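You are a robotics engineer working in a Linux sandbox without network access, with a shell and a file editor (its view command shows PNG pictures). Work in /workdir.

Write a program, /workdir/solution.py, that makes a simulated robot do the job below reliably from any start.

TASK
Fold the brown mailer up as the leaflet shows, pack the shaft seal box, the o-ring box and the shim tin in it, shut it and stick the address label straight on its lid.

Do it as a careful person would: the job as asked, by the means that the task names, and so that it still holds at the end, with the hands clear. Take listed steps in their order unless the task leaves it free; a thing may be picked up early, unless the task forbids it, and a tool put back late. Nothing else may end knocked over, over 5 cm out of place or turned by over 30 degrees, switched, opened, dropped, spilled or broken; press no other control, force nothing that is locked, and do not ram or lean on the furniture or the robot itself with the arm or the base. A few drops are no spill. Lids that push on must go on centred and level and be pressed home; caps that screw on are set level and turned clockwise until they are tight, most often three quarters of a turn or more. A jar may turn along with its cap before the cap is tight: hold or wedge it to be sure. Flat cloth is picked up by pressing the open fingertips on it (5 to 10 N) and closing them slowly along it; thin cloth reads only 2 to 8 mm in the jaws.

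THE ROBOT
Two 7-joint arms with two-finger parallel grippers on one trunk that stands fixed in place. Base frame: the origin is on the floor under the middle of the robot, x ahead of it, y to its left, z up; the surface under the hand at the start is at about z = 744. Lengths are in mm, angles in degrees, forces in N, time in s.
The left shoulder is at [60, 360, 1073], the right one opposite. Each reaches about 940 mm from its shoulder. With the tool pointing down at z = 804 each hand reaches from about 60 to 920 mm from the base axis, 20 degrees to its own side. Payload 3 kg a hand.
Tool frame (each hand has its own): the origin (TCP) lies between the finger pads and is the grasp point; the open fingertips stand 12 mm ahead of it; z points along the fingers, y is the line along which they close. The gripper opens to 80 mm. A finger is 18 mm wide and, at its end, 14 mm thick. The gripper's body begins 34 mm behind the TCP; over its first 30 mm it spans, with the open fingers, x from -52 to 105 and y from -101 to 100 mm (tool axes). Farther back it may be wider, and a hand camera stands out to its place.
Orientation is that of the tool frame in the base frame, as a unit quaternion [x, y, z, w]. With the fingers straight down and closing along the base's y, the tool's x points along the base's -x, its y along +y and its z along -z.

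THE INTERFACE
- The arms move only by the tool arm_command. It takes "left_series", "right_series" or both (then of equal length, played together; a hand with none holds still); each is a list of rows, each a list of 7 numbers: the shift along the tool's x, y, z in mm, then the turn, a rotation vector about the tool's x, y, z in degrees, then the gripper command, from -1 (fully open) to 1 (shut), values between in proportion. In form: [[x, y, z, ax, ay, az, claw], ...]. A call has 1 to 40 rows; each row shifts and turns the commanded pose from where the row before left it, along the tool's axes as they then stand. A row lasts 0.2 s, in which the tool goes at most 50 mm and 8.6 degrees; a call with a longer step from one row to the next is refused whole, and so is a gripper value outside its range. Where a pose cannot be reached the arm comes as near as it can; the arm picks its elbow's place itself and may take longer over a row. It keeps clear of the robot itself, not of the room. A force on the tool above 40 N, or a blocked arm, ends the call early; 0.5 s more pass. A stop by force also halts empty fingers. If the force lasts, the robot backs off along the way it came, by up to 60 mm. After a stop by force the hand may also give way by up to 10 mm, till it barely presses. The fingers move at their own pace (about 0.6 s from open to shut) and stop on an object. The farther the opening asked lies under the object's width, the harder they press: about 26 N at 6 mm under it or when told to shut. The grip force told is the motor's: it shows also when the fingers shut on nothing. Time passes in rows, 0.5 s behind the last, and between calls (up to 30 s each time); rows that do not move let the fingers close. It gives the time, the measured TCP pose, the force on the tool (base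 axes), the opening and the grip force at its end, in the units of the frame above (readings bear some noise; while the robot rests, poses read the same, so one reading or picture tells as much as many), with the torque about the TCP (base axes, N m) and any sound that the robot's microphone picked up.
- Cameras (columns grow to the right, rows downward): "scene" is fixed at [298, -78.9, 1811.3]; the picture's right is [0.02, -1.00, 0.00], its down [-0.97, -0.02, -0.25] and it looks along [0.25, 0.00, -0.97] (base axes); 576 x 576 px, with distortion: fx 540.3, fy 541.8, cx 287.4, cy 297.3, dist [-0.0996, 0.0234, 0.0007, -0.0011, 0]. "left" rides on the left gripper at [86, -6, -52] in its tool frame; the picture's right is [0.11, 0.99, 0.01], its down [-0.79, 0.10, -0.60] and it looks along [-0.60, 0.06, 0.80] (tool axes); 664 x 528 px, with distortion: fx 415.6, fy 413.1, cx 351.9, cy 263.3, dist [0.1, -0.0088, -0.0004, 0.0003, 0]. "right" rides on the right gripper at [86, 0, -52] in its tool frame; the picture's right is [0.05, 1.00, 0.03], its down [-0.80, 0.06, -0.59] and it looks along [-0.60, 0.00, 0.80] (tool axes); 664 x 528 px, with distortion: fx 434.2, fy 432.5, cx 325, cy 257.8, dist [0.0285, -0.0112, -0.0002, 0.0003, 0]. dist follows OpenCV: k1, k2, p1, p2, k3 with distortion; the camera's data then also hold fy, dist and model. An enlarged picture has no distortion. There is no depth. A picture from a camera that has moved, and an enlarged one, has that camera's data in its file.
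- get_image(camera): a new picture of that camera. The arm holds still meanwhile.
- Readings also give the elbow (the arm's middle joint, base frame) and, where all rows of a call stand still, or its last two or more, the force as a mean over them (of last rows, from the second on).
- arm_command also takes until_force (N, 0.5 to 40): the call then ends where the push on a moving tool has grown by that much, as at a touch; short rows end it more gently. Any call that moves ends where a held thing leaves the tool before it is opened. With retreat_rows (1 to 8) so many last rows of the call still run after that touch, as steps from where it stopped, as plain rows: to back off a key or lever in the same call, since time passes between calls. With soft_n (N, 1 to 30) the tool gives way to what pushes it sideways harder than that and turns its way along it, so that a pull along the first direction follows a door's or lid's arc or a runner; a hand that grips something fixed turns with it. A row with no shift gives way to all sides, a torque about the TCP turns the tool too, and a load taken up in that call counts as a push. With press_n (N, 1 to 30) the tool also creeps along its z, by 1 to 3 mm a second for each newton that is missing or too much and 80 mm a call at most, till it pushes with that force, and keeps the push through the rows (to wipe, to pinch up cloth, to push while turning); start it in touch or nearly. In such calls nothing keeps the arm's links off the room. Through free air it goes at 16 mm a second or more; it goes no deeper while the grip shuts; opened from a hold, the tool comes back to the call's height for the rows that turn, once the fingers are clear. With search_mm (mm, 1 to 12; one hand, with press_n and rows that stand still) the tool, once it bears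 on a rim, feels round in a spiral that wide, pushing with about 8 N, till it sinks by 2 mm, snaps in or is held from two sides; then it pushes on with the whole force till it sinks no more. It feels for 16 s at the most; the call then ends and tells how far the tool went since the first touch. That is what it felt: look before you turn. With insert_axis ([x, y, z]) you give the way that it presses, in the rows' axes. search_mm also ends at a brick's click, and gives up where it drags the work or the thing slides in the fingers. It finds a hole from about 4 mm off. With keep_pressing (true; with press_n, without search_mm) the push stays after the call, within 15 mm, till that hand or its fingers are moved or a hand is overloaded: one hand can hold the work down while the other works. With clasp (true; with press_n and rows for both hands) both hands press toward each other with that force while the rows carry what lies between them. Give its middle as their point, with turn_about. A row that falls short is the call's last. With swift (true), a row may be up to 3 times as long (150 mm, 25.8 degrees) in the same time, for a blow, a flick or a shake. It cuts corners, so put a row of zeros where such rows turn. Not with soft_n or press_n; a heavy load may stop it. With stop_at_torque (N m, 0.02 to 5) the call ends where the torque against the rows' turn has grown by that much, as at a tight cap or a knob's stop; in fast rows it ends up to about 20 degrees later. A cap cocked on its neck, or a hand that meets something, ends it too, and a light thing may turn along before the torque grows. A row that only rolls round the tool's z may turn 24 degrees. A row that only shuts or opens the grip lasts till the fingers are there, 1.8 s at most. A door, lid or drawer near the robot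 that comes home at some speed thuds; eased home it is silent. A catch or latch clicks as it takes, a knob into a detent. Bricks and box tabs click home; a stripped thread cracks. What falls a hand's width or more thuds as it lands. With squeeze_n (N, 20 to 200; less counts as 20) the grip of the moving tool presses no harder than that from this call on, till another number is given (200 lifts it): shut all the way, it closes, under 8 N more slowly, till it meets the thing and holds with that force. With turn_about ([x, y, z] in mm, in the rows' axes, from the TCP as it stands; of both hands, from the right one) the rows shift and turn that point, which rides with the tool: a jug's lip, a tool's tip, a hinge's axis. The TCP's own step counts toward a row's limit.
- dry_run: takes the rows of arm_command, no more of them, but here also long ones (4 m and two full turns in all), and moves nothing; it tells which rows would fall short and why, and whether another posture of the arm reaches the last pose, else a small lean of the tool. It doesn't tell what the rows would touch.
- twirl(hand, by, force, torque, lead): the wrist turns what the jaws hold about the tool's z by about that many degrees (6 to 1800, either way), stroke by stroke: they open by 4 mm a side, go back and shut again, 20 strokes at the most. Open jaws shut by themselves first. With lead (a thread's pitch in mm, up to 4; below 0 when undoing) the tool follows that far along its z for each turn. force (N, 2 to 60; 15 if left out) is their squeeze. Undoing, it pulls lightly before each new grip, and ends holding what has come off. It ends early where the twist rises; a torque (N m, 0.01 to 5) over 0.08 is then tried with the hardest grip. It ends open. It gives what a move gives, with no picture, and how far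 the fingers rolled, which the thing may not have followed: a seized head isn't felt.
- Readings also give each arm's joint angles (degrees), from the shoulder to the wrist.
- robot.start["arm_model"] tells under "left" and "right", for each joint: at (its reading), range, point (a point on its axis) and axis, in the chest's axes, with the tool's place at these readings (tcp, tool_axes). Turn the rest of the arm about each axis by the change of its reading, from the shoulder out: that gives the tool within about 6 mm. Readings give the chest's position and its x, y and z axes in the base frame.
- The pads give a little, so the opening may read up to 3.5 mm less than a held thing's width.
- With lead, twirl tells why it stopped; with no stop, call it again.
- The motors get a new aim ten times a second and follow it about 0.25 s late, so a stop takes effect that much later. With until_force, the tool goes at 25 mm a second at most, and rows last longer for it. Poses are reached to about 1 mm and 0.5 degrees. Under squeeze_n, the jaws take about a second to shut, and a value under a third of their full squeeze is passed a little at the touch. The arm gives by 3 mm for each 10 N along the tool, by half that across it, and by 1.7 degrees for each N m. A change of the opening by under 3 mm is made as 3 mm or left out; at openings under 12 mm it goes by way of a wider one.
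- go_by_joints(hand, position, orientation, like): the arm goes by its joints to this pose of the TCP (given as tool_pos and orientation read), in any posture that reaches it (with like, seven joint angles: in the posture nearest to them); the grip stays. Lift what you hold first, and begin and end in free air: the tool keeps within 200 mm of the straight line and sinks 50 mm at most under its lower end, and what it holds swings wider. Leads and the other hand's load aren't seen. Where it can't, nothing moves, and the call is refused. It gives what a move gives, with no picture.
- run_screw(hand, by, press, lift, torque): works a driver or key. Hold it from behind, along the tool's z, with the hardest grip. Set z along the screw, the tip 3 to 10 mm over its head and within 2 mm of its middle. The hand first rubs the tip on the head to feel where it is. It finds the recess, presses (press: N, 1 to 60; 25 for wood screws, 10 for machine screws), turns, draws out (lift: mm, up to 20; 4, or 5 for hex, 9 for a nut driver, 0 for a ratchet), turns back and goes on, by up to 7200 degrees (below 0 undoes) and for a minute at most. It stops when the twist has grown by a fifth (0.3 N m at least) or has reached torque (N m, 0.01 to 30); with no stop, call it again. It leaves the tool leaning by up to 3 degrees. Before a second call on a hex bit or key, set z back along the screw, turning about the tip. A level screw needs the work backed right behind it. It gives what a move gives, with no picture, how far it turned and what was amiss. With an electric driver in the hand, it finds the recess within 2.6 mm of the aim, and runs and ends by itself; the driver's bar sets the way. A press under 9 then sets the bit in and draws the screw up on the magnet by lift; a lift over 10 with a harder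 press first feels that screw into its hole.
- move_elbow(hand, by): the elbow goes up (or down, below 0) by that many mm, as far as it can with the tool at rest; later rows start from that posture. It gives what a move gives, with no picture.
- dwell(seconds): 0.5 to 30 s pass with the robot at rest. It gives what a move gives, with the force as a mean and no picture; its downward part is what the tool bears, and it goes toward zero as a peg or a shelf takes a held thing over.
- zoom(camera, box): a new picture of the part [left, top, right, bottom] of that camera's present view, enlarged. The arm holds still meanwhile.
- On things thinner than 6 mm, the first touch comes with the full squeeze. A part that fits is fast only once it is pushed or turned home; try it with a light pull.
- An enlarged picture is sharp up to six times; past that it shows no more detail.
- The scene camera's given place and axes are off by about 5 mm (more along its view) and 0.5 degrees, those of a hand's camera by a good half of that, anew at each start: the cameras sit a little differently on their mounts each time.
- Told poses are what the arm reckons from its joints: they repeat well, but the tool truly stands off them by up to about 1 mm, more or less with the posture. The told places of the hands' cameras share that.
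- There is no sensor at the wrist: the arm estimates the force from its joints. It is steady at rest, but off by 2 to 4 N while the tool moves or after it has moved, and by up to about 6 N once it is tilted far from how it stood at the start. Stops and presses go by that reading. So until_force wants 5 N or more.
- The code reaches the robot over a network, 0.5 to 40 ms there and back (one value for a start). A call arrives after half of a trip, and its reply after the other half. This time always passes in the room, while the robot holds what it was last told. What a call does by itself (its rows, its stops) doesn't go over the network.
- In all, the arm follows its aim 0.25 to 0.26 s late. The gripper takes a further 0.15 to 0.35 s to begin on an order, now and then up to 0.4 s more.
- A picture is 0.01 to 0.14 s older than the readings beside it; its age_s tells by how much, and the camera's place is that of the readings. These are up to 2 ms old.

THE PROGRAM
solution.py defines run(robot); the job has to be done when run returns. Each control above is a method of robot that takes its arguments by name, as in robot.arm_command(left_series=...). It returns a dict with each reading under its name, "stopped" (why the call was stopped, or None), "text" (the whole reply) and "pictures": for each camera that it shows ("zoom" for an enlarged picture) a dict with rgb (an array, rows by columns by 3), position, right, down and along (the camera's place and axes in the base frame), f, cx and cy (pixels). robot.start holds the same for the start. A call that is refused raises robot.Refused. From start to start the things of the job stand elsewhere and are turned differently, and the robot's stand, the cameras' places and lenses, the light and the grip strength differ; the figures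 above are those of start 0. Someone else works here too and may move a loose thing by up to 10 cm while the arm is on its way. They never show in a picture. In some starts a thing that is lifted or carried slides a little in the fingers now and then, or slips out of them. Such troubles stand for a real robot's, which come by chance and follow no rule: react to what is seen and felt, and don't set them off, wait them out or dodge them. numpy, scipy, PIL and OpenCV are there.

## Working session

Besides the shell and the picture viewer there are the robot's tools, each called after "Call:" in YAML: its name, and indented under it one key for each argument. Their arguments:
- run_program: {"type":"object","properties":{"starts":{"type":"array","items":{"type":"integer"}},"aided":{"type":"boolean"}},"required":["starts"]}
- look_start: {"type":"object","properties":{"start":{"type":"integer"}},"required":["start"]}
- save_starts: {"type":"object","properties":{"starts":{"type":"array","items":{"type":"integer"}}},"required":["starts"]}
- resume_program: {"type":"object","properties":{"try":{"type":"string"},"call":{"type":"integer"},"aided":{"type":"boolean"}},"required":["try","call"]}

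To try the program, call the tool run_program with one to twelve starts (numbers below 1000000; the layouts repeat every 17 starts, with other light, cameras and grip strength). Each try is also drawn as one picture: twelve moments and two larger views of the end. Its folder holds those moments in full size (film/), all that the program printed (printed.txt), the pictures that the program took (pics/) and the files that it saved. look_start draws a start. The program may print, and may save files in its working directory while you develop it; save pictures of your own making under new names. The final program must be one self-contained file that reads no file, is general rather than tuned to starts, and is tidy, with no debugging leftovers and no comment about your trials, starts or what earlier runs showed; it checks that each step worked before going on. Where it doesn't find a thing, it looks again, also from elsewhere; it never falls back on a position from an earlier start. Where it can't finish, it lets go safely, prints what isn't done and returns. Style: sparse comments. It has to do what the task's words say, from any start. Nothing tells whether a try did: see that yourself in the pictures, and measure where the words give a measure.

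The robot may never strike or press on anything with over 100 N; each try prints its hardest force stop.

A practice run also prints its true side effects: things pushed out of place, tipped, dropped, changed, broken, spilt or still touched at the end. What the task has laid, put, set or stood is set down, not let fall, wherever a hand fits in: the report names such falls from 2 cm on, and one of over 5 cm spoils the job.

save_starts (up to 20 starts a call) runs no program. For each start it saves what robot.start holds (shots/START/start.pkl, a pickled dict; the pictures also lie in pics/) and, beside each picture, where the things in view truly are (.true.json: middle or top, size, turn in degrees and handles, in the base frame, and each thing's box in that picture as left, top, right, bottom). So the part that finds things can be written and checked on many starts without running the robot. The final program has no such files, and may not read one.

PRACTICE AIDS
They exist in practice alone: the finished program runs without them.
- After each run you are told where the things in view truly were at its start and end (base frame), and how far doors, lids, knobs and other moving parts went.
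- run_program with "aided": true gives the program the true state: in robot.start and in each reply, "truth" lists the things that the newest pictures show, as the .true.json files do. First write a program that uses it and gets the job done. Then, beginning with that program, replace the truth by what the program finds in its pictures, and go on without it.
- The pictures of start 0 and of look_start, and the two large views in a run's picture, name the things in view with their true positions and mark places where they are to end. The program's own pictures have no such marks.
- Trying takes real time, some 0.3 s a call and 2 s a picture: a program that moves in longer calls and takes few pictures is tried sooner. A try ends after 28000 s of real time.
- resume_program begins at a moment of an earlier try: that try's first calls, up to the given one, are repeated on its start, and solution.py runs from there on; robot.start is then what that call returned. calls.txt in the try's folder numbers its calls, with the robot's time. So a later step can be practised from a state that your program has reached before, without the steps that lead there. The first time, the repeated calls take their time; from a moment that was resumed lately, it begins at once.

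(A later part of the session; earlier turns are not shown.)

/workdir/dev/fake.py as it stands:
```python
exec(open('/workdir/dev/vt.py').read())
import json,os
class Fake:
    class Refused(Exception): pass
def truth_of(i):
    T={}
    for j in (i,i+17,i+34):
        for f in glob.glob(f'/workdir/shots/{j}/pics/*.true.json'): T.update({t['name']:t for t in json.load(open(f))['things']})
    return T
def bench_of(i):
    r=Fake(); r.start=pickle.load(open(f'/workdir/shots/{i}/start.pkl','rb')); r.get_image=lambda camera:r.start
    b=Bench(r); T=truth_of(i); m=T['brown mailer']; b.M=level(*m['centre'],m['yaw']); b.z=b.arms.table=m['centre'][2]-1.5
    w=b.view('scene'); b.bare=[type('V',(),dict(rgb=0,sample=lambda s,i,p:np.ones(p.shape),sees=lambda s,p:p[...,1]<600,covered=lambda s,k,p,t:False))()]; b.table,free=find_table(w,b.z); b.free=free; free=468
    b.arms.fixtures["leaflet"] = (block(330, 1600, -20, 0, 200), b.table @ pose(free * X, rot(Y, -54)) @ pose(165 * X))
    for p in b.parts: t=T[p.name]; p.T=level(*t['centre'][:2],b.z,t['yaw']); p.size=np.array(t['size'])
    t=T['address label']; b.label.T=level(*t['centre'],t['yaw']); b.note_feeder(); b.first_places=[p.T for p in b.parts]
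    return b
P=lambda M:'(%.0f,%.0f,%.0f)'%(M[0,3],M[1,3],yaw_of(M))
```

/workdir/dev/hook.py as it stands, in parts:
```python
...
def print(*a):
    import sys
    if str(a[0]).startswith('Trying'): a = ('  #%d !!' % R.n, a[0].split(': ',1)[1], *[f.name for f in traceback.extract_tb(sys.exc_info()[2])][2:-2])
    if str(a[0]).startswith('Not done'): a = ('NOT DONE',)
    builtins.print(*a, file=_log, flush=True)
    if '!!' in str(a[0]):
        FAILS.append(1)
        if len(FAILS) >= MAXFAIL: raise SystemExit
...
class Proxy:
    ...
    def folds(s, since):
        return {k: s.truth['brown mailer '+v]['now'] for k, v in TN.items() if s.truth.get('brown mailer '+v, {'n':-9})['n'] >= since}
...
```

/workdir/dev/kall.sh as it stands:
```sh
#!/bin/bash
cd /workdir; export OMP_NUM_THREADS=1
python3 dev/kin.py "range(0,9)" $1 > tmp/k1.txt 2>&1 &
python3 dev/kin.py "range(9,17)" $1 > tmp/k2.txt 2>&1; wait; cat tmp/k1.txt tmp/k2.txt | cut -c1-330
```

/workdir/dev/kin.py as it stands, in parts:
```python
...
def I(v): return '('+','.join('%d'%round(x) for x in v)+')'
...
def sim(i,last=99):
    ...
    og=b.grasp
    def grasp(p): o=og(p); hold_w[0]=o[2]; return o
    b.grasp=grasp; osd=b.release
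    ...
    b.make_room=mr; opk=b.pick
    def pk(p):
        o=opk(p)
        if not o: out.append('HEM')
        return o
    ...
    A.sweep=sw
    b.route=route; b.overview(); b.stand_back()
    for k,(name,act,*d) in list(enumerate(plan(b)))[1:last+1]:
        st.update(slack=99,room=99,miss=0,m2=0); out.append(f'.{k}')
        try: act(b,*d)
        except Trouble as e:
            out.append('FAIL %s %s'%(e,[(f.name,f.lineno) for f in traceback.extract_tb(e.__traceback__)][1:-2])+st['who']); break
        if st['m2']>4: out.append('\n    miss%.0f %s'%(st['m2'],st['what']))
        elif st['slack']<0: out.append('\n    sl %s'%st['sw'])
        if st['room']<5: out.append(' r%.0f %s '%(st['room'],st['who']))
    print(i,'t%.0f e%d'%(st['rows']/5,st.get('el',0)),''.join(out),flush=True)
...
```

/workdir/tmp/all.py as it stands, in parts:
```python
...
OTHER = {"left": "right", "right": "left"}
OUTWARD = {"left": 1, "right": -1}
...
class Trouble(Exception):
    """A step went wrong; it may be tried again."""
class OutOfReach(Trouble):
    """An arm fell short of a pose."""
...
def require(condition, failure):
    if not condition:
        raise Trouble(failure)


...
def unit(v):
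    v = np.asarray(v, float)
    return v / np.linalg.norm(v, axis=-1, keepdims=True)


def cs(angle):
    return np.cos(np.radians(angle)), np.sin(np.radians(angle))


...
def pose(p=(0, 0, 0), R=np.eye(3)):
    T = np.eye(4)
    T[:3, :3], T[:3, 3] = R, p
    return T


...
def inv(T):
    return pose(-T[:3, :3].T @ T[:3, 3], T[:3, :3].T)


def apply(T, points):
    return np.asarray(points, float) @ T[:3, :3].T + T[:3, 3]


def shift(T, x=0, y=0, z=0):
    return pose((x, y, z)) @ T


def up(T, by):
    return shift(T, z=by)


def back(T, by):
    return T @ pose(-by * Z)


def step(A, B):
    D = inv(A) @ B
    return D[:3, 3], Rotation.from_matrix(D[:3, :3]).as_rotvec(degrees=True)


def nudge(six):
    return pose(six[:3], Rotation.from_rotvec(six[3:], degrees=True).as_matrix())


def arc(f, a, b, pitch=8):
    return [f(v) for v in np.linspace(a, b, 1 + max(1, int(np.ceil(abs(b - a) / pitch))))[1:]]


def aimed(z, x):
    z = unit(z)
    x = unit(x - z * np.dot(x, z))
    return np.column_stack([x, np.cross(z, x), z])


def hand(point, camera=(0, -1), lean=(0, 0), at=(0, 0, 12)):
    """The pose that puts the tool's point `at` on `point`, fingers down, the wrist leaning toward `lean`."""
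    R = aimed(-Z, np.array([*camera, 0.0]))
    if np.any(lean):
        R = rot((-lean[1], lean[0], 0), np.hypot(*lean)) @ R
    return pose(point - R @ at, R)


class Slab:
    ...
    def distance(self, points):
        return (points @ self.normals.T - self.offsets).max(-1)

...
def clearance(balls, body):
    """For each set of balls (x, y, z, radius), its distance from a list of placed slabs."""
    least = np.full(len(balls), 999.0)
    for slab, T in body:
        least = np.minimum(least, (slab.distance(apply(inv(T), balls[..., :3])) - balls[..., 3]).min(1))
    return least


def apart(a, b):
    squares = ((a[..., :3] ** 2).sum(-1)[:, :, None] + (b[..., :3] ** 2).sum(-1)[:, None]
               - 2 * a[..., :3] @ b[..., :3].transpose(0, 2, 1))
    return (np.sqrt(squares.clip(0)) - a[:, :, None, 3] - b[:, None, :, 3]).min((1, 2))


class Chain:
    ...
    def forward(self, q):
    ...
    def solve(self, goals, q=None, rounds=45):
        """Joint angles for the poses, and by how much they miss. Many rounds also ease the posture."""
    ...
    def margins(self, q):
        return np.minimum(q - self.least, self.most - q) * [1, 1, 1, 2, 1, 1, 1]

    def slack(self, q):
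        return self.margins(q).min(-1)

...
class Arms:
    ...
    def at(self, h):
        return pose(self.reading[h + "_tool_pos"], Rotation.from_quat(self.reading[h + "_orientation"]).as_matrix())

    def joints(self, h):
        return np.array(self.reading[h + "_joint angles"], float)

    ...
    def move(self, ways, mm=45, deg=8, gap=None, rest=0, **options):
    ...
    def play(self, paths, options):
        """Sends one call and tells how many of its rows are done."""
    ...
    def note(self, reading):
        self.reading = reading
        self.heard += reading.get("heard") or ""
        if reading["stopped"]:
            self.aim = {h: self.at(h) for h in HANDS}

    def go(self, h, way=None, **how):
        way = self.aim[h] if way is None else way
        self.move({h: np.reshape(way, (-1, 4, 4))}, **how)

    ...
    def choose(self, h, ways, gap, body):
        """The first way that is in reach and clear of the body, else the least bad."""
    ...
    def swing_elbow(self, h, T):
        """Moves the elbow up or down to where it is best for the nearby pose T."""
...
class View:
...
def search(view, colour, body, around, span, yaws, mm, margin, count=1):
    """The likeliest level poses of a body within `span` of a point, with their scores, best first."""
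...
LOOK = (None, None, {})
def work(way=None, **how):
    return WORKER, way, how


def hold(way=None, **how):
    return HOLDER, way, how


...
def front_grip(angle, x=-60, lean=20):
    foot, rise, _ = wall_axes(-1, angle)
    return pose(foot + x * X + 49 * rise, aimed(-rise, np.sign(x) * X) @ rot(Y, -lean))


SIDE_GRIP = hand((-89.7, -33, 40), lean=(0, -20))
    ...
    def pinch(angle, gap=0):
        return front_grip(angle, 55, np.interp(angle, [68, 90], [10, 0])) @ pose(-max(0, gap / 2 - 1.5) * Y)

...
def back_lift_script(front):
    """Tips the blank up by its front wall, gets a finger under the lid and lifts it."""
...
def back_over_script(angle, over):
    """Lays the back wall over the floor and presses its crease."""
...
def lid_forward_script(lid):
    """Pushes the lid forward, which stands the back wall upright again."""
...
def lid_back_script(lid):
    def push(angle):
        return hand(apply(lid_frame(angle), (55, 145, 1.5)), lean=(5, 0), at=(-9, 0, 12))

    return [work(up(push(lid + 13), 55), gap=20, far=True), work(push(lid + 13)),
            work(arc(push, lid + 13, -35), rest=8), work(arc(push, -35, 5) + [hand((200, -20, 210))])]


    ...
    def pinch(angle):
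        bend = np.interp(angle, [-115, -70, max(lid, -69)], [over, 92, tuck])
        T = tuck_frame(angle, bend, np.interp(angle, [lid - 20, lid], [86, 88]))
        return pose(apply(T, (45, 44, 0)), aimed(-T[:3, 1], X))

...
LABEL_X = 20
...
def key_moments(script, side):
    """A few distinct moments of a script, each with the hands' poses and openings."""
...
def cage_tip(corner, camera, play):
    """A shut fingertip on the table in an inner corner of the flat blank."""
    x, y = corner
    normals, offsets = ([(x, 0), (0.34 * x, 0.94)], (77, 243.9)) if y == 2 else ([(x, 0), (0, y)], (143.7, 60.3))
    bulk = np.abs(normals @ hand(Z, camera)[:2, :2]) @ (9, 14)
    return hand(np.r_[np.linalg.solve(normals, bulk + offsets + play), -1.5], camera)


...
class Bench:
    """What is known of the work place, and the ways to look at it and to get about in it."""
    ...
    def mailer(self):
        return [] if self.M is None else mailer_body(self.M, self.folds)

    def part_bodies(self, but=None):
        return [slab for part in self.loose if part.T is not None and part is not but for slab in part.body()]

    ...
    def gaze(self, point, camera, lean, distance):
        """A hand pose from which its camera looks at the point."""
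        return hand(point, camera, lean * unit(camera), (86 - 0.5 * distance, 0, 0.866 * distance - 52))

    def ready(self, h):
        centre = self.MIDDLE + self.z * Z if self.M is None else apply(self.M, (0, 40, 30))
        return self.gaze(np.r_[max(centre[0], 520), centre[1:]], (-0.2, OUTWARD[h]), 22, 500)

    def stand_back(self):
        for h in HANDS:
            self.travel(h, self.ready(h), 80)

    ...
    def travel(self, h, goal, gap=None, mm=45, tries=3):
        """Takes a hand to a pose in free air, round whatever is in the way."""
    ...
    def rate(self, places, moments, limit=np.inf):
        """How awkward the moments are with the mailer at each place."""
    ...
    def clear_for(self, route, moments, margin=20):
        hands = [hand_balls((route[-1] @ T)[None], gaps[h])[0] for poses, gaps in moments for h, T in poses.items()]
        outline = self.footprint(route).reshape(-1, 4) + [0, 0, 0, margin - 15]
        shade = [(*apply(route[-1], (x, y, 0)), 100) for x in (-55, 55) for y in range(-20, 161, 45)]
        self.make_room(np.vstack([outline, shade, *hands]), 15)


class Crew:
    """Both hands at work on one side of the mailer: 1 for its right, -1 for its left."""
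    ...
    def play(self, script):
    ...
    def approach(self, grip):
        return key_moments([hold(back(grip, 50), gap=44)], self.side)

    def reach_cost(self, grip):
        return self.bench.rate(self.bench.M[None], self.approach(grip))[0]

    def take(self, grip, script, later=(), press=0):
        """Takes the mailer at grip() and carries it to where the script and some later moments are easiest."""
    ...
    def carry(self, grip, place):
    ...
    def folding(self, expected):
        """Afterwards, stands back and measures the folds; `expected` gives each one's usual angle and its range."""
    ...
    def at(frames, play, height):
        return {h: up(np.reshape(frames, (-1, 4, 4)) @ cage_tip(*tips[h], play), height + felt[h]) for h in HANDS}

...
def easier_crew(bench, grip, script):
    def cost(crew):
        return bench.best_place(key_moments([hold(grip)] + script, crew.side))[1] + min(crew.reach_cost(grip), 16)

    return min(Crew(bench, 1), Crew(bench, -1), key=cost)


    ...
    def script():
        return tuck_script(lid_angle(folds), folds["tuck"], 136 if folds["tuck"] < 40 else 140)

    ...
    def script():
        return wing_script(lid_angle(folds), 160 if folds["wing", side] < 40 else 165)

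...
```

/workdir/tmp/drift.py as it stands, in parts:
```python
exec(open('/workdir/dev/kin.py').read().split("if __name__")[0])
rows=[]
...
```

View /workdir/tmp/a.png

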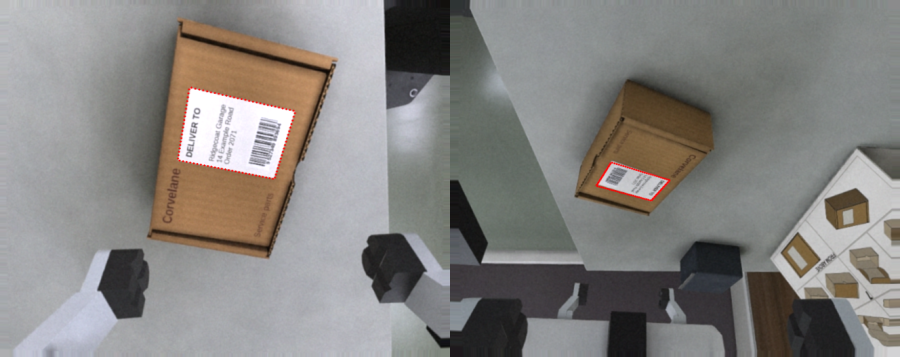

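```bash
cd /workdir && export OMP_NUM_THREADS=1 && dev/ed <<'EOF'
@@@
        self.most = self.high - [0, 0, 0, 9, 0, 0, 0]  # the forearm meets the shoulder before the elbow's stop
===
        self.most = self.high - [0, 0, 0, 12, 0, 0, 0]  # the forearm nears the shoulder before the elbow's stop
@@@
                if stops > 3 or re.search("other arm|outside", self.reading["stopped"]):
                    raise Trouble("an arm is blocked")
===
                require(stops < 4 and not re.search("other arm|outside", self.reading["stopped"]), "an arm is blocked")
                if stops > 1 and "robot's body" in self.reading["stopped"]:
                    raise OutOfReach("an arm is too near the robot's body")
@@@
    def relax(self, h, body):
...
        return np.abs(self.joints(h) - now).max() > 10
===
    def unwind(self, h, T, body):
        """Goes by the joints to the easiest posture at the pose T, if that is a change and safe; tells if it did."""
        chain, now = self.chain[h], self.joints(h)
        (easy,), (miss,) = chain.solve([T])
        if miss > 2 or chain.slack(easy) < 4 or np.abs(easy - now).max() < 25:
            return False
        balls = chain.balls(np.linspace(now, easy, 15), self.gap[h])
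        room = self.room(h, balls, body).clip(max=(balls[..., 2] - balls[..., 3]).min(1) - self.table)
        if room.min() < min(20, room[0] - 2):
            return False
        try:
            self.note(self.robot.go_by_joints(hand=h, position=T[:3, 3].tolist(), like=easy.tolist(),
                                              orientation=Rotation.from_matrix(T[:3, :3]).as_quat().tolist()))
        except self.robot.Refused:
            return False
        require(not self.reading["stopped"], "an arm was stopped")
        self.aim[h] = T
        return True
@@@
            balls = self.chain[h].balls(q, gap, path)
            room = np.minimum(apart(balls, self.balls(OTHER[h])), clearance(balls, [*self.fixtures.values(), *body]))
            count
===
            room = self.room(h, self.chain[h].balls(q, gap, path), body)
            count
@@@
    def sweep(self, paths):
===
    def room(self, h, balls, body):
        return np.minimum(apart(balls, self.balls(OTHER[h])), clearance(balls, [*self.fixtures.values(), *body]))

    def sweep(self, paths):
@@@
        arms, start, body = self.arms, self.arms.aim[h], self.mailer() + self.part_bodies()
        gap = arms.gap[h] if gap is None else gap
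...
            self.travel(h, goal, gap, mm, tries - 1)
        arms.relax(h, body)
===
        arms, body = self.arms, self.mailer() + self.part_bodies()
        gap = arms.gap[h] if gap is None else gap

        def escape():
            return any(arms.unwind(h, T, body) for T in (arms.aim[h], shift(arms.aim[h], 40, 0, 120), self.ready(h)))

        if arms.chain[h].slack(arms.joints(h)) < 0:
            escape()
        start, ways = arms.aim[h], [[goal]]
        ways += [[up(start, a), up(goal, b), goal] for a, b in ((0, 50), (50, 0), (50, 50), (0, 110), (110, 0))]
        for height in (max(start[2, 3], goal[2, 3]), self.z + 170, self.z + 290):
            a, b = (up(T, max(0, height - T[2, 3])) for T in (start, goal))
            half = a @ nudge(np.concatenate(step(a, b)) / 2)
            ways += [[a, b, goal], [a, shift(half, 70), b, goal],
                     [shift(a, -40, 80 * OUTWARD[h]), shift(b, -40, 80 * OUTWARD[h]), goal]]
        ways += [[self.ready(h), goal], [a, self.ready(h), b, goal]]
        ways += [[back(start, 50)] + way for way in ways]
        try:
            arms.go(h, arms.choose(h, ways, max(gap, arms.gap[h]), body), gap=gap, mm=mm)
        except OutOfReach:
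            if tries == 1 or not escape():
                raise
            self.travel(h, goal, gap, mm, tries - 1)
        arms.swing_elbow(h, goal)
        arms.unwind(h, goal, body)
@@@
    press, grip = hand((-45, -18, 1.5), lean=(0, -12), at=(9, 0, 12)), front_grip(front)
===
    press, grip = hand((-45, -18, 1.5), lean=(0, -12), at=(9, 0, 12)), front_grip(front, lean=-5)
@@@
    crew = easier_crew(bench, front_grip(folds["front"]), plan)
    if folds["back"] < 25:
        crew.take(lambda: front_grip(folds["front"]), plan, Crew(bench, 1).approach(front_grip(folds["front"])))
===
    crew = easier_crew(bench, front_grip(folds["front"], lean=-5), plan)
    if folds["back"] < 25:
        crew.take(lambda: front_grip(folds["front"], lean=-5), plan)
@@@
    crew.take(lambda: front_grip(folds["front"]), plan + (lid_back_script(4) if second else lid_forward_script(4)))
    crew.play([hold(arc(front_grip, crew.front, front) + [up(front_grip(front), -4)], mm=5, rest=1)])
    folds["front"] = front
===
    plan += lid_back_script(4) if second else lid_forward_script(4)
    bench.doubtful["front"] = (60, 95)
    crew.take(lambda: front_grip(front), plan, press=4)
@@@
hand((-230, 0, 150), (-1, 0))]),
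===
hand((-230, 80, 150), (-1, 0))]),
@@@
        moments = key_moments(script, side)
        plans.append
===
        cage = [work(cage_tip((1, -1), (1, 0), 2)), hold(cage_tip((-1, 1), (-1, 0), 2))]
        moments = key_moments(script, side) + key_moments(cage, side)
        plans.append
@@@
        route = bench.route(goal)
        bench.clear_for(route, moments, 40)
===
        route = bench.route(goal @ pose(4 * unit(-step(goal, bench.M)[0] * [1, 1, 0])))  # the cage has some play
        bench.clear_for(route, moments, 40)
@@@
        return pose(apply(T, (45, 44, 0)), aimed(-T[:3, 1], X))
===
        return pose(apply(T, (42, 49, 0)), aimed(-T[:3, 1], X))
@@@
            work(arc(pinch, start, -115), rest=35), work(arc(pinch, -115, -65)), work(gap=50, rest=3),
            work(back(pinch(-65), 60), mm=20)]
===
            work(arc(pinch, start, -107)), work(pinch(-115), mm=4, rest=35), work(arc(pinch, -115, -65)),
            work(gap=50, rest=3), work(back(pinch(-65), 60), mm=20)]
@@@
136 if folds["tuck"] < 40 else 140)
===
134 if folds["tuck"] < 40 else 137)
@@@
    top = apply(bench.M, (LABEL_X, 0, 64.5))
===
    top, bench.label.colour = apply(bench.M, (LABEL_X, 0, 64.5)), whiteness
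@@@
    def grasp(self, part):
        """The easiest grip on a part: its cost, the hand's pose and the opening."""
===
    def grasp(self, part, leans):
        """The easiest grip on a part: its cost, the hand's pose, the part's width and the opening."""
@@@
        for turn in turns:
            width = part.size[0 if part.period and turn % 180 else 1]
            T = part.T @ hand((part.size[2] - 8) * Z, cs(turn))
            awkward = self.arms.strain({"left": T[None]}, {"left": 80})[0][0] - T[:3, 0] @ [-1.5, 1, 0]
===
        choices = [(turn, lean) for turn in turns for lean in leans]
        tools = np.array([part.T @ hand((part.size[2] - 8) * Z, cs(turn), np.multiply(lean, cs(turn)))
                          for turn, lean in choices])
        for (turn, lean), T, strain in zip(choices, tools, self.arms.strain({"left": tools}, {"left": 80})[0]):
            width = part.size[0 if part.period and turn % 180 else 1]
            awkward = strain + abs(lean) - T[:3, 0] @ [-1.5, 1, 0]
@@@
    def pick(self, part):
===
    def pick(self, part, leans=(0,)):
@@@
            _, T, width, gap = self.grasp(part)
===
            _, T, width, gap = self.grasp(part, leans)
@@@
        unmoved = list(self.loose)
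===
        unmoved, leans = list(self.loose), (0, 14, -14)
@@@
self.grasp(part)[0])
            unmoved.remove(part)
            if self.pick(part):
===
self.grasp(part, leans)[0])
            unmoved.remove(part)
            if self.pick(part, leans):
@@@
        cost += 10 * self.arms.strain({"left": [pose(spot - part.T[:3, 3]) @ self.arms.aim["left"] for spot in spots]},
                                      {"left": 80})[0]
===
        for tools in ([hand(spot + 50 * Z, (-1, 1)) for spot in spots],
                      *([pose(t * (spot - part.T[:3, 3])) @ self.arms.aim["left"] for spot in spots] for t in (0.5, 1))):
            cost += 10 * self.arms.strain({"left": tools}, {"left": 80})[0]
@@@
    if colour is whiteness: print
===
    if colour is whiteness and len(r[0]) == 5: print
EOF
python3 - <<'EOF'
import re
s=open('/workdir/dev/kin.py').read()
s=s.replace("def grasp(p): o=og(p)","def grasp(p,l): o=og(p,l)").replace("def pk(p):\n        o=opk(p)","def pk(p,*a):\n        o=opk(p,*a)").replace("elif st['slack']<0","elif st['slack']<4")
open('/workdir/dev/kin.py','w').write(s)
EOF
grep -n "relax" src/* dev/hook.py dev/kin.py
```

```text
(no output)
```

```bash
cd /workdir && export OMP_NUM_THREADS=1 && dev/ed <<'EOF'
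@@@
    bench.doubtful["front"] = (60, 95)
    crew.take(lambda: front_grip(front), plan, press=4)
===
    crew.take(lambda: front_grip(front), plan, press=4, front=front)
@@@
    def take(self, grip, script, later=(), press=0):
===
    def take(self, grip, script, later=(), press=0, **bent):
@@@
        self.carry(grip, place)
        self.play([hold(up(self.grip, -press)), LOOK])
===
        self.carry(grip, place)
        bench.folds.update(bent)
        self.play([hold(up(self.grip, -press)), LOOK])
@@@
[hold(back(grip, 50), gap=44)]
===
[hold(back(grip, 50), gap=70)]
@@@
[hold(back(grip(), 50), gap=44, far=True), LOOK]
===
[hold(back(grip(), 50), gap=70, far=True), LOOK]
EOF
time dev/kall.sh
```

```text
0 t674 e31 JJ.1aJ
    sl r(159,-80,120) z(0,0) q(-90,49,97,165,-71,52,-12) M(445,-83,-96).2.3aa.4.5.6.7.8a.9a.10a.11.12.13
1 t781 e41 J.1 c61(387,-7,-85)aaaJ
    sl l(-166,-81,120) z(0,0) q(-122,44,96,166,-71,47,-6) M(404,222,-105).2 c54(440,-20,-105)aaa LEFT-27 .3a.4a.5.6.7.8a.9a.10a.11.12JJ
    sl rT(319,-135,221) z(0,0) q(-124,73,122,172,-57,77,23) M(527,-51,-105).13
2 t705 e40 J.1.2 c35(500,100,-90)a.3aa.4.5.6.7a LEFT-5 .8a.9a.10a.11.12.13
3 t811 e47 JJ.1aaa
    sl lT(60,365,100) z(0,2) q(-90,53,92,161,-71,70,10) M(557,-10,43).2 c213(410,-20,-90) c55(440,310,-90) c55(440,310,-90)aa LEFT-8 .3a
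    sl lT(-131,-25,156) z(4,0) q(-95,51,93,161,-64,34,-20) M(469,101,-75).4.5.6.7.8a.9a.10a.11.12.13
4 t746 e40 JJ.1aa
    sl rT(160,-81,145) z(0,0) q(-72,74,97,169,-80,75,20) M(380,-17,-104).2 c161(410,-20,-90) c153(410,310,-90) c153(410,310,-90)aa LEFT-42 
    sl l(-49,-153,147) z(2,-5) q(-120,71,94,166,-52,90,-49) M(403,308,-90).3a
    sl lT(-79,-57,168) z(3,0) q(-76,38,96,162,-78,24,30) M(440,68,-61).4.5.6.7.8a.9a.10a.11.12.13
5 t693 e37 JJ.1 c26(411,-8,-89)aaa.2 c33(470,10,-90).3.4.5.6.7.8a.9a.10a.11.12.13
6 t709 e32 JJ.1a
    sl lT(-342,-76,100) z(0,0) q(-90,52,90,162,-77,54,15) M(525,-54,-77).2 c39(470,40,-90)a.3aa.4a.5.6.7.8a.9a.10a.11.12.13
7 t684 e44 JJ.1a.2 c113(500,160,-90).3.4.5.6.7.8a.9a.10a.11.12.13
8 t708 e44 J.1 c192(423,19,-73)aJa
    sl lT(-278,-71,99) z(0,0) q(-129,67,87,163,-85,68,-92) M(427,191,-91).2 c65(470,130,-90) c82(440,220,-90) c84(470,130,-90)
    sl lT(-56,-84,171) z(-1,3) q(-80,55,104,160,-81,65,-3) M(470,130,-90).3 c214(500,220,-75)a r3 feeder13l(-63,-61,63)r(214,-11,63) .4.5.6.7.8a.9a.10a.11.12.13
9 t696 e32 J.1aaaJ
    sl l(-164,-83,121) z(0,0) q(-92,44,96,162,-68,49,-11) M(414,74,-105).2 c88(500,190,-105).3a.4.5.6.7.8a.9a.10a.11.12.13
10 t677 e32 JJ.1.2aa.3a.4.5.6.7.8a.9a.10a.11.12.13
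11 t666 e29 JJ.1.2 c33(560,10,-90)aa.3 c26(620,100,-90).4.5.6.7.8a.9a.10a.11.12.13
12 t706 e35 JJ.1aa.2 c32(470,100,-90)aa.3.4.5.6.7.8a.9a.10a.11 c41(500,-110,-120).12.13
13 t694 e33 JJ.1aa r1 label13l(-160,81,10)r(165,-84,10) .2a.3.4.5.6.7.8a.9a.10a.11.12.13
14 t707 e32 JJ.1a.2aa.3.4a LEFT12 .5a.6.7.8a.9a.10a.11.12.13
15 t683 e41 J.1 c52(450,70,-67).2 c212(470,40,-75).3 c66(500,220,-75)aJa
    sl lT(-366,-44,100) z(0,0) q(-121,32,91,164,-65,36,-13) M(446,76,-86).4a LEFT10 .5.6.7.8a.9a.10a.11.12.13
16 t678 e30 JJ.1 c31(517,109,-76)a.2 c399(500,250,-105)a.3.4.5.6.7.8a.9a.10a.11.12.13
real	5m44.989s
user	9m52.547s
sys	0m12.087s
```

```bash
cd /workdir && export OMP_NUM_THREADS=1 && cat > tmp/why.py <<'EOF'
_bp=Bench.best_place
def best_place(b,moments,places=None):
    M,c=_bp(b,moments,places)
    if c>30 and 'easier_crew' not in [f.name for f in traceback.extract_stack()]:
        o=[(b.rate(M[None],[])[0],'base')]
        for poses,gaps in moments:
            for h,T in poses.items():
                ch=b.arms.chain[h]; q,m=ch.solve([M@T],rounds=30); bl=ch.balls(q,gaps[h],[M@T]); mg=ch.margins(q[0]); w=h[0]+I(T[:3,3])
                o.append((((20-mg.min()).clip(0)/3)**2+10*(m[0]-1).clip(0,10),w+'q%d=%.0f'%(mg.argmin()+1,q[0,mg.argmin()])))
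                for k,f in b.arms.fixtures.items():
                    r=clearance(bl,[f])[0]; o.append((((30-r).clip(0)/6)**2,w+k[:4]+'%d:%.0f'%(np.argmin(f[0].distance(apply(inv(f[1]),bl[0,:,:3]))-bl[0,:,3]),r)))
        d={}
        for v,k in o: d[k]=d.get(k,0)+v
        print('  ',P(M),'%.0f'%c,' '.join('%s[%.0f]'%(k,v) for k,v in sorted(d.items(),key=lambda x:-x[1])[:5] if v>6))
    return M,c
Bench.best_place=best_place
EOF
(PRE="exec(open('tmp/why.py').read())" python3 dev/kin.py "[1,3,4,7]" 3 > tmp/k1.txt &  PRE="exec(open('tmp/why.py').read())" python3 dev/kin.py "[8,9,15,16]" 3 > tmp/k2.txt; wait); cat tmp/k1.txt tmp/k2.txt | grep -v "^    sl" | cut -c1-230; python3 - <<'EOF'
exec(open('/workdir/dev/fake.py').read())
for i in range(17):
    b=bench_of(i); print(i,'edge',P(b.table),'label',P(b.label.T),'M',P(b.M),b.free)
EOF
```

```text
   (387,-7,-85) 61 r(155,76,10)feed19:7[15] l(-55,-109,108)q4=156[13] l(-55,-90,18)stan6:9[12] l(-155,-76,10)q4=156[11] l(-62,-86,115)q4=156[8]
1 t386 e24 J.1 c61(387,-7,-85)aaaJ
   (440,310,-90) 55 l(-49,-153,147)q4=160[31] base[11] l(-61,-26,185)q4=156[8]
3 t423 e28 JJ.1aaa
   (410,310,-90) 153 l(-49,-153,147)q4=165[80] l(-61,-26,185)q4=161[36] l(-48,-64,221)q4=160[27]
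4 t356 e23 JJ.1aa
7 t288 e16 JJ.1a.2 c113(500,160,-90).3
   (423,19,-73) 192 r(155,76,10)feed16:-18[63] base[51] r(155,76,10)labe17:8[13] l(-155,-76,10)q4=156[13] r(10,26,9)feed19:18[7]
   (470,130,-90) 84 l(-80,-71,93)q4=159[23] base[22] l(-56,-84,96)q4=158[18] r(46,239,74)q2=84[9]
   (500,220,-75) 214 l(-77,-64,96)q4=160[25] r(214,-10,38)feed13:8[14] l(-60,-62,49)q4=153[13] r(48,122,273)q4=48[8] r(237,-12,72)feed6:14[7]
8 t320 e25 J.1 c192(423,19,-73)aJa
9 t315 e18 J.1aaaJ
   (450,70,-67) 52 r(155,76,10)feed18:-26[86] r(155,76,10)labe19:-10[45] l(-155,-76,10)q4=158[27] l(-62,-86,115)q4=156[8]
   (500,220,-75) 66 l(-77,-64,96)q4=159[25] l(-60,-62,49)q4=153[11] r(48,122,273)q4=48[9]
15 t287 e23 J.1 c52(450,70,-67).2 c212(470,40,-75).3 c66(500,220,-75)aJa
   (517,109,-76) 31 r(155,76,10)labe13:3[21] l(-55,-109,108)q4=155[7]
16 t294 e12 JJ.1 c31(517,109,-76)a.2 c399(500,250,-105)a.3
0 edge (356,-41,-6) label (621,-365,-129) M (491,-153,-80) 474
1 edge (281,-25,-5) label (342,-312,-103) M (491,109,-174) 296
2 edge (365,48,7) label (680,-230,-50) M (507,47,-101) 460
3 edge (251,-24,-6) label (513,-346,-117) M (557,-10,43) 584
4 edge (264,0,0) label (527,-319,-120) M (380,-17,-104) 676
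5 edge (314,5,1) label (581,-270,-96) M (452,-5,-112) 472
6 edge (334,62,10) label (678,-276,-94) M (525,-54,-77) 390
7 edge (361,83,13) label (715,-159,-78) M (514,74,-38) 472
8 edge (316,39,7) label (456,-200,-78) M (427,191,-91) 472
9 edge (276,-74,-15) label (561,-312,-131) M (428,21,-133) 466
10 edge (403,-28,-4) label (570,-322,-106) M (544,-34,-107) 456
11 edge (364,-170,-25) label (566,-310,-92) M (562,-6,-120) 340
12 edge (301,-72,-14) label (523,-415,-83) M (430,-71,-106) 474
13 edge (402,-14,-2) label (679,-348,-109) M (561,-80,-61) 482
14 edge (367,-71,-11) label (618,-299,-106) M (509,-57,-81) 454
15 edge (341,79,13) label (635,-177,-94) M (474,74,-68) 458
16 edge (420,101,14) label (738,-91,-117) M (581,110,-67) 484
```

```bash
cd /workdir && export OMP_NUM_THREADS=1 && dev/ed <<'EOF'
@@@
        cage = [work(cage_tip((1, -1), (1, 0), 2)), hold(cage_tip((-1, 1), (-1, 0), 2))]
        moments = key_moments(script, side) + key_moments(cage, side)
===
        moments = key_moments(script, side) + key_moments([work(cage_tip((1, -1), (0, -1), 2))], side)
@@@
    for h, T in at(route[0], 7, 90).items():
===
    for h, T in at(route[0], 7, 50).items():
@@@
    arms.move(at(bench.M, 6, 110), mm=30)
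===
    arms.move(at(bench.M, 6, 30), mm=15)
    bench.stand_back()
@@@
def easier_crew(bench, grip, script):
...
        require(folds["back"] > 25, "the back wall did not come up")
===
def easier_crew(bench, grip, script, sequels=([],)):
    """The crew for a script, and the one of some sets of later moments that goes best with it."""
    def cost(crew, later):
        moments = key_moments([hold(grip)] + script, crew.side) + later
        return bench.best_place(moments)[1] + min(crew.reach_cost(grip), 16)

    return min(((Crew(bench, side), later) for side in (1, -1) for later in sequels), key=lambda pair: cost(*pair))


def raise_back_wall(bench):
    folds = bench.folds
    creasing = {side: key_moments(back_over_script(42, 156), side) for side in (1, -1)}

    def grip():
        return front_grip(folds["front"], lean=-5)

    if folds["back"] < 25:
        crew, later = easier_crew(bench, grip(), back_lift_script(folds["front"]), creasing.values())
        crew.take(grip, back_lift_script(folds["front"]), later)
        with crew.folding({"back": (40, 0, 90)}):
            crew.play(back_lift_script(crew.front))
        require(folds["back"] > 25, "the back wall did not come up")
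    crew = Crew(bench, min(creasing, key=lambda side: bench.rate(bench.M[None], creasing[side])[0]))
@@@
    crew = easier_crew(bench, SIDE_GRIP, script())
===
    crew, _ = easier_crew(bench, SIDE_GRIP, script())
@@@
        for (turn, lean), T, strain in zip(choices, tools, self.arms.strain({"left": tools}, {"left": 80})[0]):
===
        for (turn, lean), T, strain in zip(choices, tools, self.arms.strain({"left": up(tools, 80)}, {"left": 80})[0]):
@@@
        bench.travel("right", bench.gaze(before[:3, 3], camera, 0, 230), 80)
===
        poses = np.array([bench.gaze(before[:3, 3], camera, lean, 230) for lean in (0, -10, -20, -30)])
        bench.travel("right", poses[np.argmin(arms.strain({"right": poses}, {"right": 80})[0] + np.arange(4))], 80)
EOF
time dev/kall.sh
```

```text
0 t679 e30 JJ.1
    sl rT(191,-61,111) z(-1,0) q(-102,42,90,162,-66,41,-41) M(448,-123,-86).2a.3aa.4.5.6.7.8a.9a.10a.11.12.13
1 t778 e38 J.1 c49(387,-7,-85)aaa
    sl lT(-183,-72,81) z(0,0) q(-113,47,80,161,-81,44,-9) M(404,222,-105).2 c54(440,-20,-105) c349(440,40,-90) c32(440,220,-90)aaa LEFT-27 .3a.4a.5.6.7.8a.9a.10a.11.12.13
2 t706 e37 J.1.2 c35(500,100,-90) c35(500,100,-90)a.3aa.4.5.6.7a LEFT-5 .8a.9a.10a.11.12.13
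3 t815 e45 JJ.1 c25(371,138,-106) c30(349,-87,-86)aaa
    sl lT(60,365,100) z(0,2) q(-89,55,92,161,-72,72,-170) M(557,-10,43).2 c214(410,-20,-90) c218(410,-20,-90) c231(410,310,-105) c56(440,310,-90) c56(440,310,-90)aa LEFT-8 .3a
    sl lT(-131,-25,156) z(4,0) q(-94,52,92,161,-66,36,-20) M(469,101,-75).4.5.6.7.8a.9a.10a.11.12.13
4 t702 e41 JJ.1 c32(360,55,-90) c30(360,-55,-90)
    sl lT(-202,-19,134) z(1,0) q(-73,46,92,161,-71,42,-4) M(359,-59,-90).2 c160(410,-20,-90) c185(410,-20,-90) c212(410,280,-90) c155(410,310,-90) c160(410,-20,-90).3aa
    sl lT(-81,-60,168) z(3,0) q(-75,45,95,162,-83,31,32) M(441,67,-61).4a.5.6.7.8a.9a.10a.11.12.13
5 t702 e39 JJ.1aaa
    sl rT(191,-48,111) z(-1,0) q(-92,37,93,165,-66,35,-26) M(409,-51,-89).2 c33(470,10,-90) c47(470,40,-90) c33(470,10,-90).3.4.5.6.7.8a.9a.10a.11.12.13
6 t709 e30 JJ.1aa.2 c38(470,40,-90) c38(470,40,-90).3a.4a.5.6.7a.8a.9a.10a.11.12.13
7 t696 e48 JJ.1a.2 c115(500,160,-90) c76(500,160,-90).3.4.5.6.7.8a.9a.10a.11.12.13
8 t708 e42 J.1 c157(421,38,-73)aa.2 c65(470,130,-90) c570(440,160,-105) c42(440,130,-90) c82(440,220,-90) c42(440,130,-90).3 c214(500,220,-75)a
    sl lT(-99,-52,129) z(3,0) q(-104,62,84,160,-77,42,-28) M(500,220,-75) r-0 feeder13l(-63,-61,63)r(214,-11,63) .4.5.6.7.8a.9a.10a.11.12.13
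9 t707 e36 J.1a.2 c145(410,-20,-90) c149(410,-20,-90)aa LEFT12 
    sl lT(-84,-75,129) z(0,2) q(-100,41,95,161,-81,41,-23) M(500,220,-90).3.4.5.6.7.8a.9a.10a.11.12.13
10 t720 e36 JJ.1.2a.3aa.4a.5.6.7a LEFT7 .8a.9a.10a.11.12.13
11 t667 e31 JJ.1.2 c33(560,10,-90) c351(559,13,-104) c26(560,10,-90)aa.3 c26(620,100,-90).4.5.6.7.8a.9a.10a.11.12.13
12 t713 e37 JJ.1a.2 c34(470,100,-90) c34(470,100,-90)aa.3.4.5.6.7.8a.9a.10a.11 c41(500,-110,-120).12.13
13 t693 e30 JJ.1aa r1 label13l(-160,81,10)r(165,-84,10) .2a.3.4.5.6.7.8a.9a.10a.11.12.13
14 t709 e32 JJ.1a.2aa.3.4a LEFT12 .5a.6.7.8a.9a.10a.11.12.13
15 t678 e39 J.1.2 c212(470,40,-75) c525(470,70,-75).3 c66(500,220,-75)aa.4a LEFT10 .5.6.7.8a.9a.10a.11.12.13
16 t679 e30 JJ.1a.2 c399(500,250,-105) c90(500,310,-105)a.3.4.5.6.7.8a.9a.10a.11.12.13
real	5m26.827s
user	9m32.627s
sys	0m12.539s
```

```bash
cd /workdir && export OMP_NUM_THREADS=1 && dev/ed <<'EOF'
@@@
            half = a @ nudge(np.concatenate(step(a, b)) / 2)
            ways += [[a, b, goal], [a, shift(half, 70), b, goal],
                     [shift(a, -40, 80 * OUTWARD[h]), shift(b, -40, 80 * OUTWARD[h]), goal]]
===
            ways += [[a, b, goal], [shift(a, 60), shift(b, 60), goal],
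                     [shift(a, -40, 80 * OUTWARD[h]), shift(b, -40, 80 * OUTWARD[h]), goal]]
@@@
        for height in (max(start
===
        half = start @ nudge(np.concatenate(step(start, goal)) / 2)
        ways += [[shift(half, x, 0, z), goal] for x, z in ((60, 0), (60, 60), (110, 40))]
        for height in (max(start
EOF
(PRE="exec(open('tmp/why.py').read())" python3 dev/kin.py "[0,1,3,4]" 3 > tmp/k1.txt &  PRE="exec(open('tmp/why.py').read())" python3 dev/kin.py "[5,8,9]" 3 > tmp/k2.txt; wait); cat tmp/k1.txt tmp/k2.txt | cut -c1-230
```

```text
0 t304 e17 JJ.1.2a.3aa
   (387,-7,-85) 49 l(-160,-71,10)q7=110[13] l(-55,-109,108)q4=156[13] l(-55,-90,18)stan6:9[12] l(-62,-86,115)q4=156[8]
1 t385 e18 J.1 c49(387,-7,-85)aaa
    sl l(-166,-81,40) z(0,0) q(-96,37,65,160,-87,33,6) M(404,222,-105).2 c54(440,-20,-105) c349(440,40,-90) c32(440,220,-90)aaa LEFT-27 .3a
   (440,310,-90) 56 l(-49,-153,147)q4=160[31] base[13] l(-61,-26,185)q4=156[8]
3 t427 e29 JJ.1 c25(371,138,-106) c30(349,-87,-86)aaa
    sl lT(60,365,100) z(0,2) q(-89,55,92,161,-72,72,-170) M(557,-10,43).2 c214(410,-20,-90) c218(410,-20,-90) c231(410,310,-105) c56(440,310,-90) c56(440,310,-90)aa LEFT-8 .3a
    sl lT(-131,-25,156) z(4,0) q(-95,51,93,161,-64,35,-20) M(469,101,-75)
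   (360,55,-90) 32 r(55,-90,18)stan12:6[16] r(160,-71,10)q7=110[12]
   (410,-20,-90) 160 l(-45,-12,8)q7=112[107] r(46,239,74)feed40:12[26] r(46,239,74)labe40:12[26] l(-45,-12,40)q7=108[8] r(96,264,74)feed40:19[7]
4 t295 e19 JJ.1 c32(360,55,-90) c30(360,-55,-90).2 c160(410,-20,-90) c185(410,-20,-90) c212(410,280,-90) c155(410,310,-90) c160(410,-20,-90).3aa
    sl lT(-81,-60,233) z(3,0) q(-87,48,114,164,-63,37,20) M(441,67,-61)
   (470,10,-90) 33 r(46,239,74)feed40:17[14] r(46,239,74)labe40:17[14] base[6]
5 t320 e23 JJ.1aaa
    sl r(159,-80,40) z(0,0) q(-60,35,67,161,-85,32,-5) M(409,-51,-89).2 c33(470,10,-90) c47(470,40,-90) c33(470,10,-90).3
   (421,38,-73) 157 base[51] l(-160,-71,10)q7=118[40] l(-62,-86,115)q4=157[10] l(-55,-109,108)q4=155[8]
   (440,130,-90) 42 l(-61,-26,185)q4=159[20] r(45,-12,8)q7=103[13]
   (500,220,-75) 214 l(-77,-64,96)q4=160[25] r(214,-10,38)feed13:8[14] l(-60,-62,49)q4=153[13] r(48,122,273)q4=48[8] r(237,-12,72)feed6:14[7]
8 t320 e22 J.1 c157(421,38,-73)aa.2 c65(470,130,-90) c570(440,160,-105) c42(440,130,-90) c82(440,220,-90) c42(440,130,-90).3 c214(500,220,-75)a
    sl lT(-99,-52,129) z(3,0) q(-104,62,84,160,-77,42,-28) M(500,220,-75) r-0 feeder13l(-63,-61,63)r(214,-11,63) 
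9 t327 e20 J.1a.2 c145(410,-20,-90) c149(410,-20,-90)aa LEFT12 .3
```

```bash
cd /workdir && export OMP_NUM_THREADS=1 && dev/ed <<'EOF'
@@@
cage_tip((1, -1), (0, -1), 2))], side)
===
cage_tip((1, -1), (1, 0), 2))], side)
@@@
                      for yaw in (-120, -105, -90, -75, -60)] + [self.M]
===
                      for yaw in range(-135, -29, 15)] + [self.M]
EOF
(PRE="exec(open('tmp/why.py').read())" python3 dev/kin.py "[1,3,4]" 3 > tmp/k1.txt &  PRE="exec(open('tmp/why.py').read())" python3 dev/kin.py "[8,9,15]" 3 > tmp/k2.txt; wait); cat tmp/k1.txt tmp/k2.txt | cut -c1-230
```

```text
   (387,-7,-85) 41 l(-55,-109,108)q4=156[13] l(-55,-90,18)stan6:9[12] l(-62,-86,115)q4=156[8]
1 t385 e18 J.1 c41(387,-7,-85)aaa
    sl l(-166,-81,40) z(0,0) q(-96,37,65,160,-87,33,6) M(404,222,-105).2 c54(440,-20,-105) c349(440,40,-90) c32(440,220,-90)aaa LEFT-27 .3a
3 t105 e28 JJ.1aFAIL a pose is out of reach [('raise_front_wall', 1616), ('slide', 1596), ('stand_back', 1220), ('travel', 1322), ('go', 432)]label17l(101,248,10)r(-167,-82,10)
   (410,-20,-90) 160 l(-45,-12,8)q7=112[107] r(46,239,74)feed40:12[26] r(46,239,74)labe40:12[26] l(-45,-12,40)q7=108[8] r(96,264,74)feed40:19[7]
4 t300 e21 JJ.1.2 c160(410,-20,-90) c185(410,-20,-90) c212(410,280,-90) c155(410,310,-90) c160(410,-20,-90).3aa
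    sl lT(-98,-60,148) z(3,0) q(-75,45,90,164,-90,30,35) M(441,67,-61)
   (423,19,-73) 123 base[51] r(10,26,9)feed19:18[7] l(-155,-76,10)q4=156[7]
   (440,130,-90) 42 l(-61,-26,185)q4=159[20] r(45,-12,8)q7=103[13]
   (500,220,-75) 214 l(-77,-64,96)q4=160[25] r(214,-10,38)feed13:8[14] l(-60,-62,49)q4=153[13] r(48,122,273)q4=48[8] r(237,-12,72)feed6:14[7]
8 t319 e22 J.1 c123(423,19,-73)aa.2 c65(470,130,-90) c570(440,160,-105) c42(440,130,-90) c82(440,220,-90) c42(440,130,-90).3 c214(500,220,-75)a
    sl lT(-99,-52,129) z(3,0) q(-104,61,84,160,-77,42,-28) M(500,220,-75) r-0 feeder13l(-63,-61,63)r(214,-11,63) 
9 t317 e17 J.1aaa.2 c88(500,190,-105) c88(500,190,-105).3a
   (500,220,-75) 66 l(-77,-64,96)q4=159[25] l(-60,-62,49)q4=153[11] r(48,122,273)q4=48[9]
15 t291 e23 J.1.2 c212(470,40,-75) c525(470,70,-75).3 c66(500,220,-75)aa
```

```bash
cd /workdir && export OMP_NUM_THREADS=1 && dev/ed <<'EOF'
@@@
                      for yaw in range(-135, -29, 15)] + [self.M]
===
                      for yaw in range(-120, -59, 15)] + [self.M]
@@@
        start, ways = arms.aim[h], [[goal]]
...
        ways += [[back(start, 50)] + way for way in ways]
===
        start, ways = arms.aim[h], []
        lifts = [(0, 0), (0, 50), (50, 0), (50, 50), (0, 110), (110, 0)]
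        lifts += [(z - np.array([start[2, 3], goal[2, 3]])).clip(0)
                  for z in (max(start[2, 3], goal[2, 3]), self.z + 170, self.z + 290)]
        for rise, fall in lifts:
            a, b = up(start, rise), up(goal, fall)
            ways += [[a, b, goal], [a, *arms.chain[h].curve(arms.joints(h), a, b), b, goal]]
        for rise, fall in lifts[-3:]:
            ways += [[shift(start, x, y * OUTWARD[h], rise), shift(goal, x, y * OUTWARD[h], fall), goal]
                     for x, y in ((60, 0), (-40, 80))]
        ways += [[self.ready(h), goal], [a, self.ready(h), b, goal]]
        ways += [[back(start, 50)] + [T for T in way if not np.allclose(T, start)] for way in ways]
@@@
    def margins(self, q):
===
    def curve(self, q, a, b):
        """Poses between a, which is near the posture q, and b as the joints turn evenly."""
        ends = self.solve([a], q, 6)[0][0], self.solve([b], rounds=20)[0][0]
        return self.forward(np.linspace(*ends, 6)[1:-1])[0]

    def margins(self, q):
@@@
            n = int(1 + max(max(np.linalg.norm(d[:3]) / far, np.linalg.norm(d[3:]) / wide) for d in steps.values()))
===
            n = int(1 + max(max(np.linalg.norm(d[:3]) / far, np.linalg.norm(d[3:]) / wide) for d in steps.values()))
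EOF
time dev/kall.sh
```

```text
0 t718 e28 JJ.1.2a.3aa.4.5.6.7.8a.9a.10a.11.12.13
1 t834 e39 J.1 c41(387,-7,-85)aaa
    sl lT(-166,-81,40) z(0,0) q(-96,37,65,160,-87,33,6) M(404,222,-105).2 c54(440,-20,-105) c349(440,40,-90) c32(440,220,-90)aaa LEFT-27 .3a.4a.5.6.7.8a.9a.10a.11.12.13
2 t750 e35 J.1.2 c35(500,100,-90) c35(500,100,-90)a.3aa.4.5.6.7a LEFT-5 .8a.9a.10a.11.12.13
3 t110 e28 JJ.1aFAIL an arm has no room to move [('raise_front_wall', 1623), ('slide', 1603), ('stand_back', 1225), ('travel', 1329)]stand3Tl(-275,143,322)r(95,-249,-52)
4 t745 e37 JJ.1.2 c160(410,-20,-90) c185(410,-20,-90) c212(410,280,-90) c155(410,310,-90) c160(410,-20,-90).3aa
    sl lT(-81,-60,233) z(3,0) q(-87,49,113,163,-64,38,21) M(441,67,-61).4a.5.6.7.8a.9a.10a.11.12.13
5 t747 e42 JJ.1aaa.2 c34(470,10,-90) c47(470,40,-90) c34(470,10,-90).3.4.5.6.7.8a.9a.10a.11.12.13
6 t745 e27 J.1.2 c41(470,40,-90) c41(470,40,-90)a.3aa.4a.5.6.7a.8a.9a.10a.11.12.13
7 t737 e44 JJ.1a.2 c115(500,160,-90) c76(500,160,-90).3.4.5.6.7.8a.9a.10a.11.12.13
8 t747 e43 J.1 c123(423,19,-73)aa.2 c65(470,130,-90) c570(440,160,-105) c42(440,130,-90) c82(440,220,-90) c42(440,130,-90).3 c214(500,220,-75)a
    sl lT(-99,-52,129) z(3,0) q(-104,61,84,160,-77,42,-28) M(500,220,-75) r-0 feeder13l(-63,-61,63)r(214,-11,63) .4.5.6.7.8a.9a.10a.11.12.13
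9 t741 e33 J.1aaa.2 c88(500,190,-105) c88(500,190,-105).3a.4.5.6.7.8a.9a.10a.11.12.13
10 t764 e31 JJ.1.2a.3aa.4a.5.6.7a LEFT7 .8a.9a.10a.11.12.13
11 t706 e35 JJ.1.2 c33(560,10,-90) c351(559,13,-104) c26(560,10,-90)aa.3 c26(620,100,-90).4.5.6.7.8a.9a.10a.11.12.13
12 t752 e39 J.1a.2 c34(470,100,-90) c34(470,100,-90)aa.3.4.5.6.7.8a.9a.10a.11 c41(500,-110,-120).12.13
13 t733 e27 JJ.1aa r1 label13l(-160,81,10)r(165,-84,10) .2a.3.4.5.6.7.8a.9a.10a.11.12.13
14 t753 e34 JJ.1a.2aa.3.4a LEFT12 .5a.6.7.8a.9a.10a.11.12.13
15 t724 e36 J.1.2 c212(470,40,-75) c525(470,70,-75).3 c66(500,220,-75)aa.4a LEFT10 .5.6.7.8a.9a.10a.11.12.13
16 t721 e37 JJ.1a.2 c399(500,250,-105) c90(500,310,-105)a.3.4.5.6.7.8a.9a.10a.11.12.13
real	6m18.396s
user	11m38.845s
sys	0m12.969s
```

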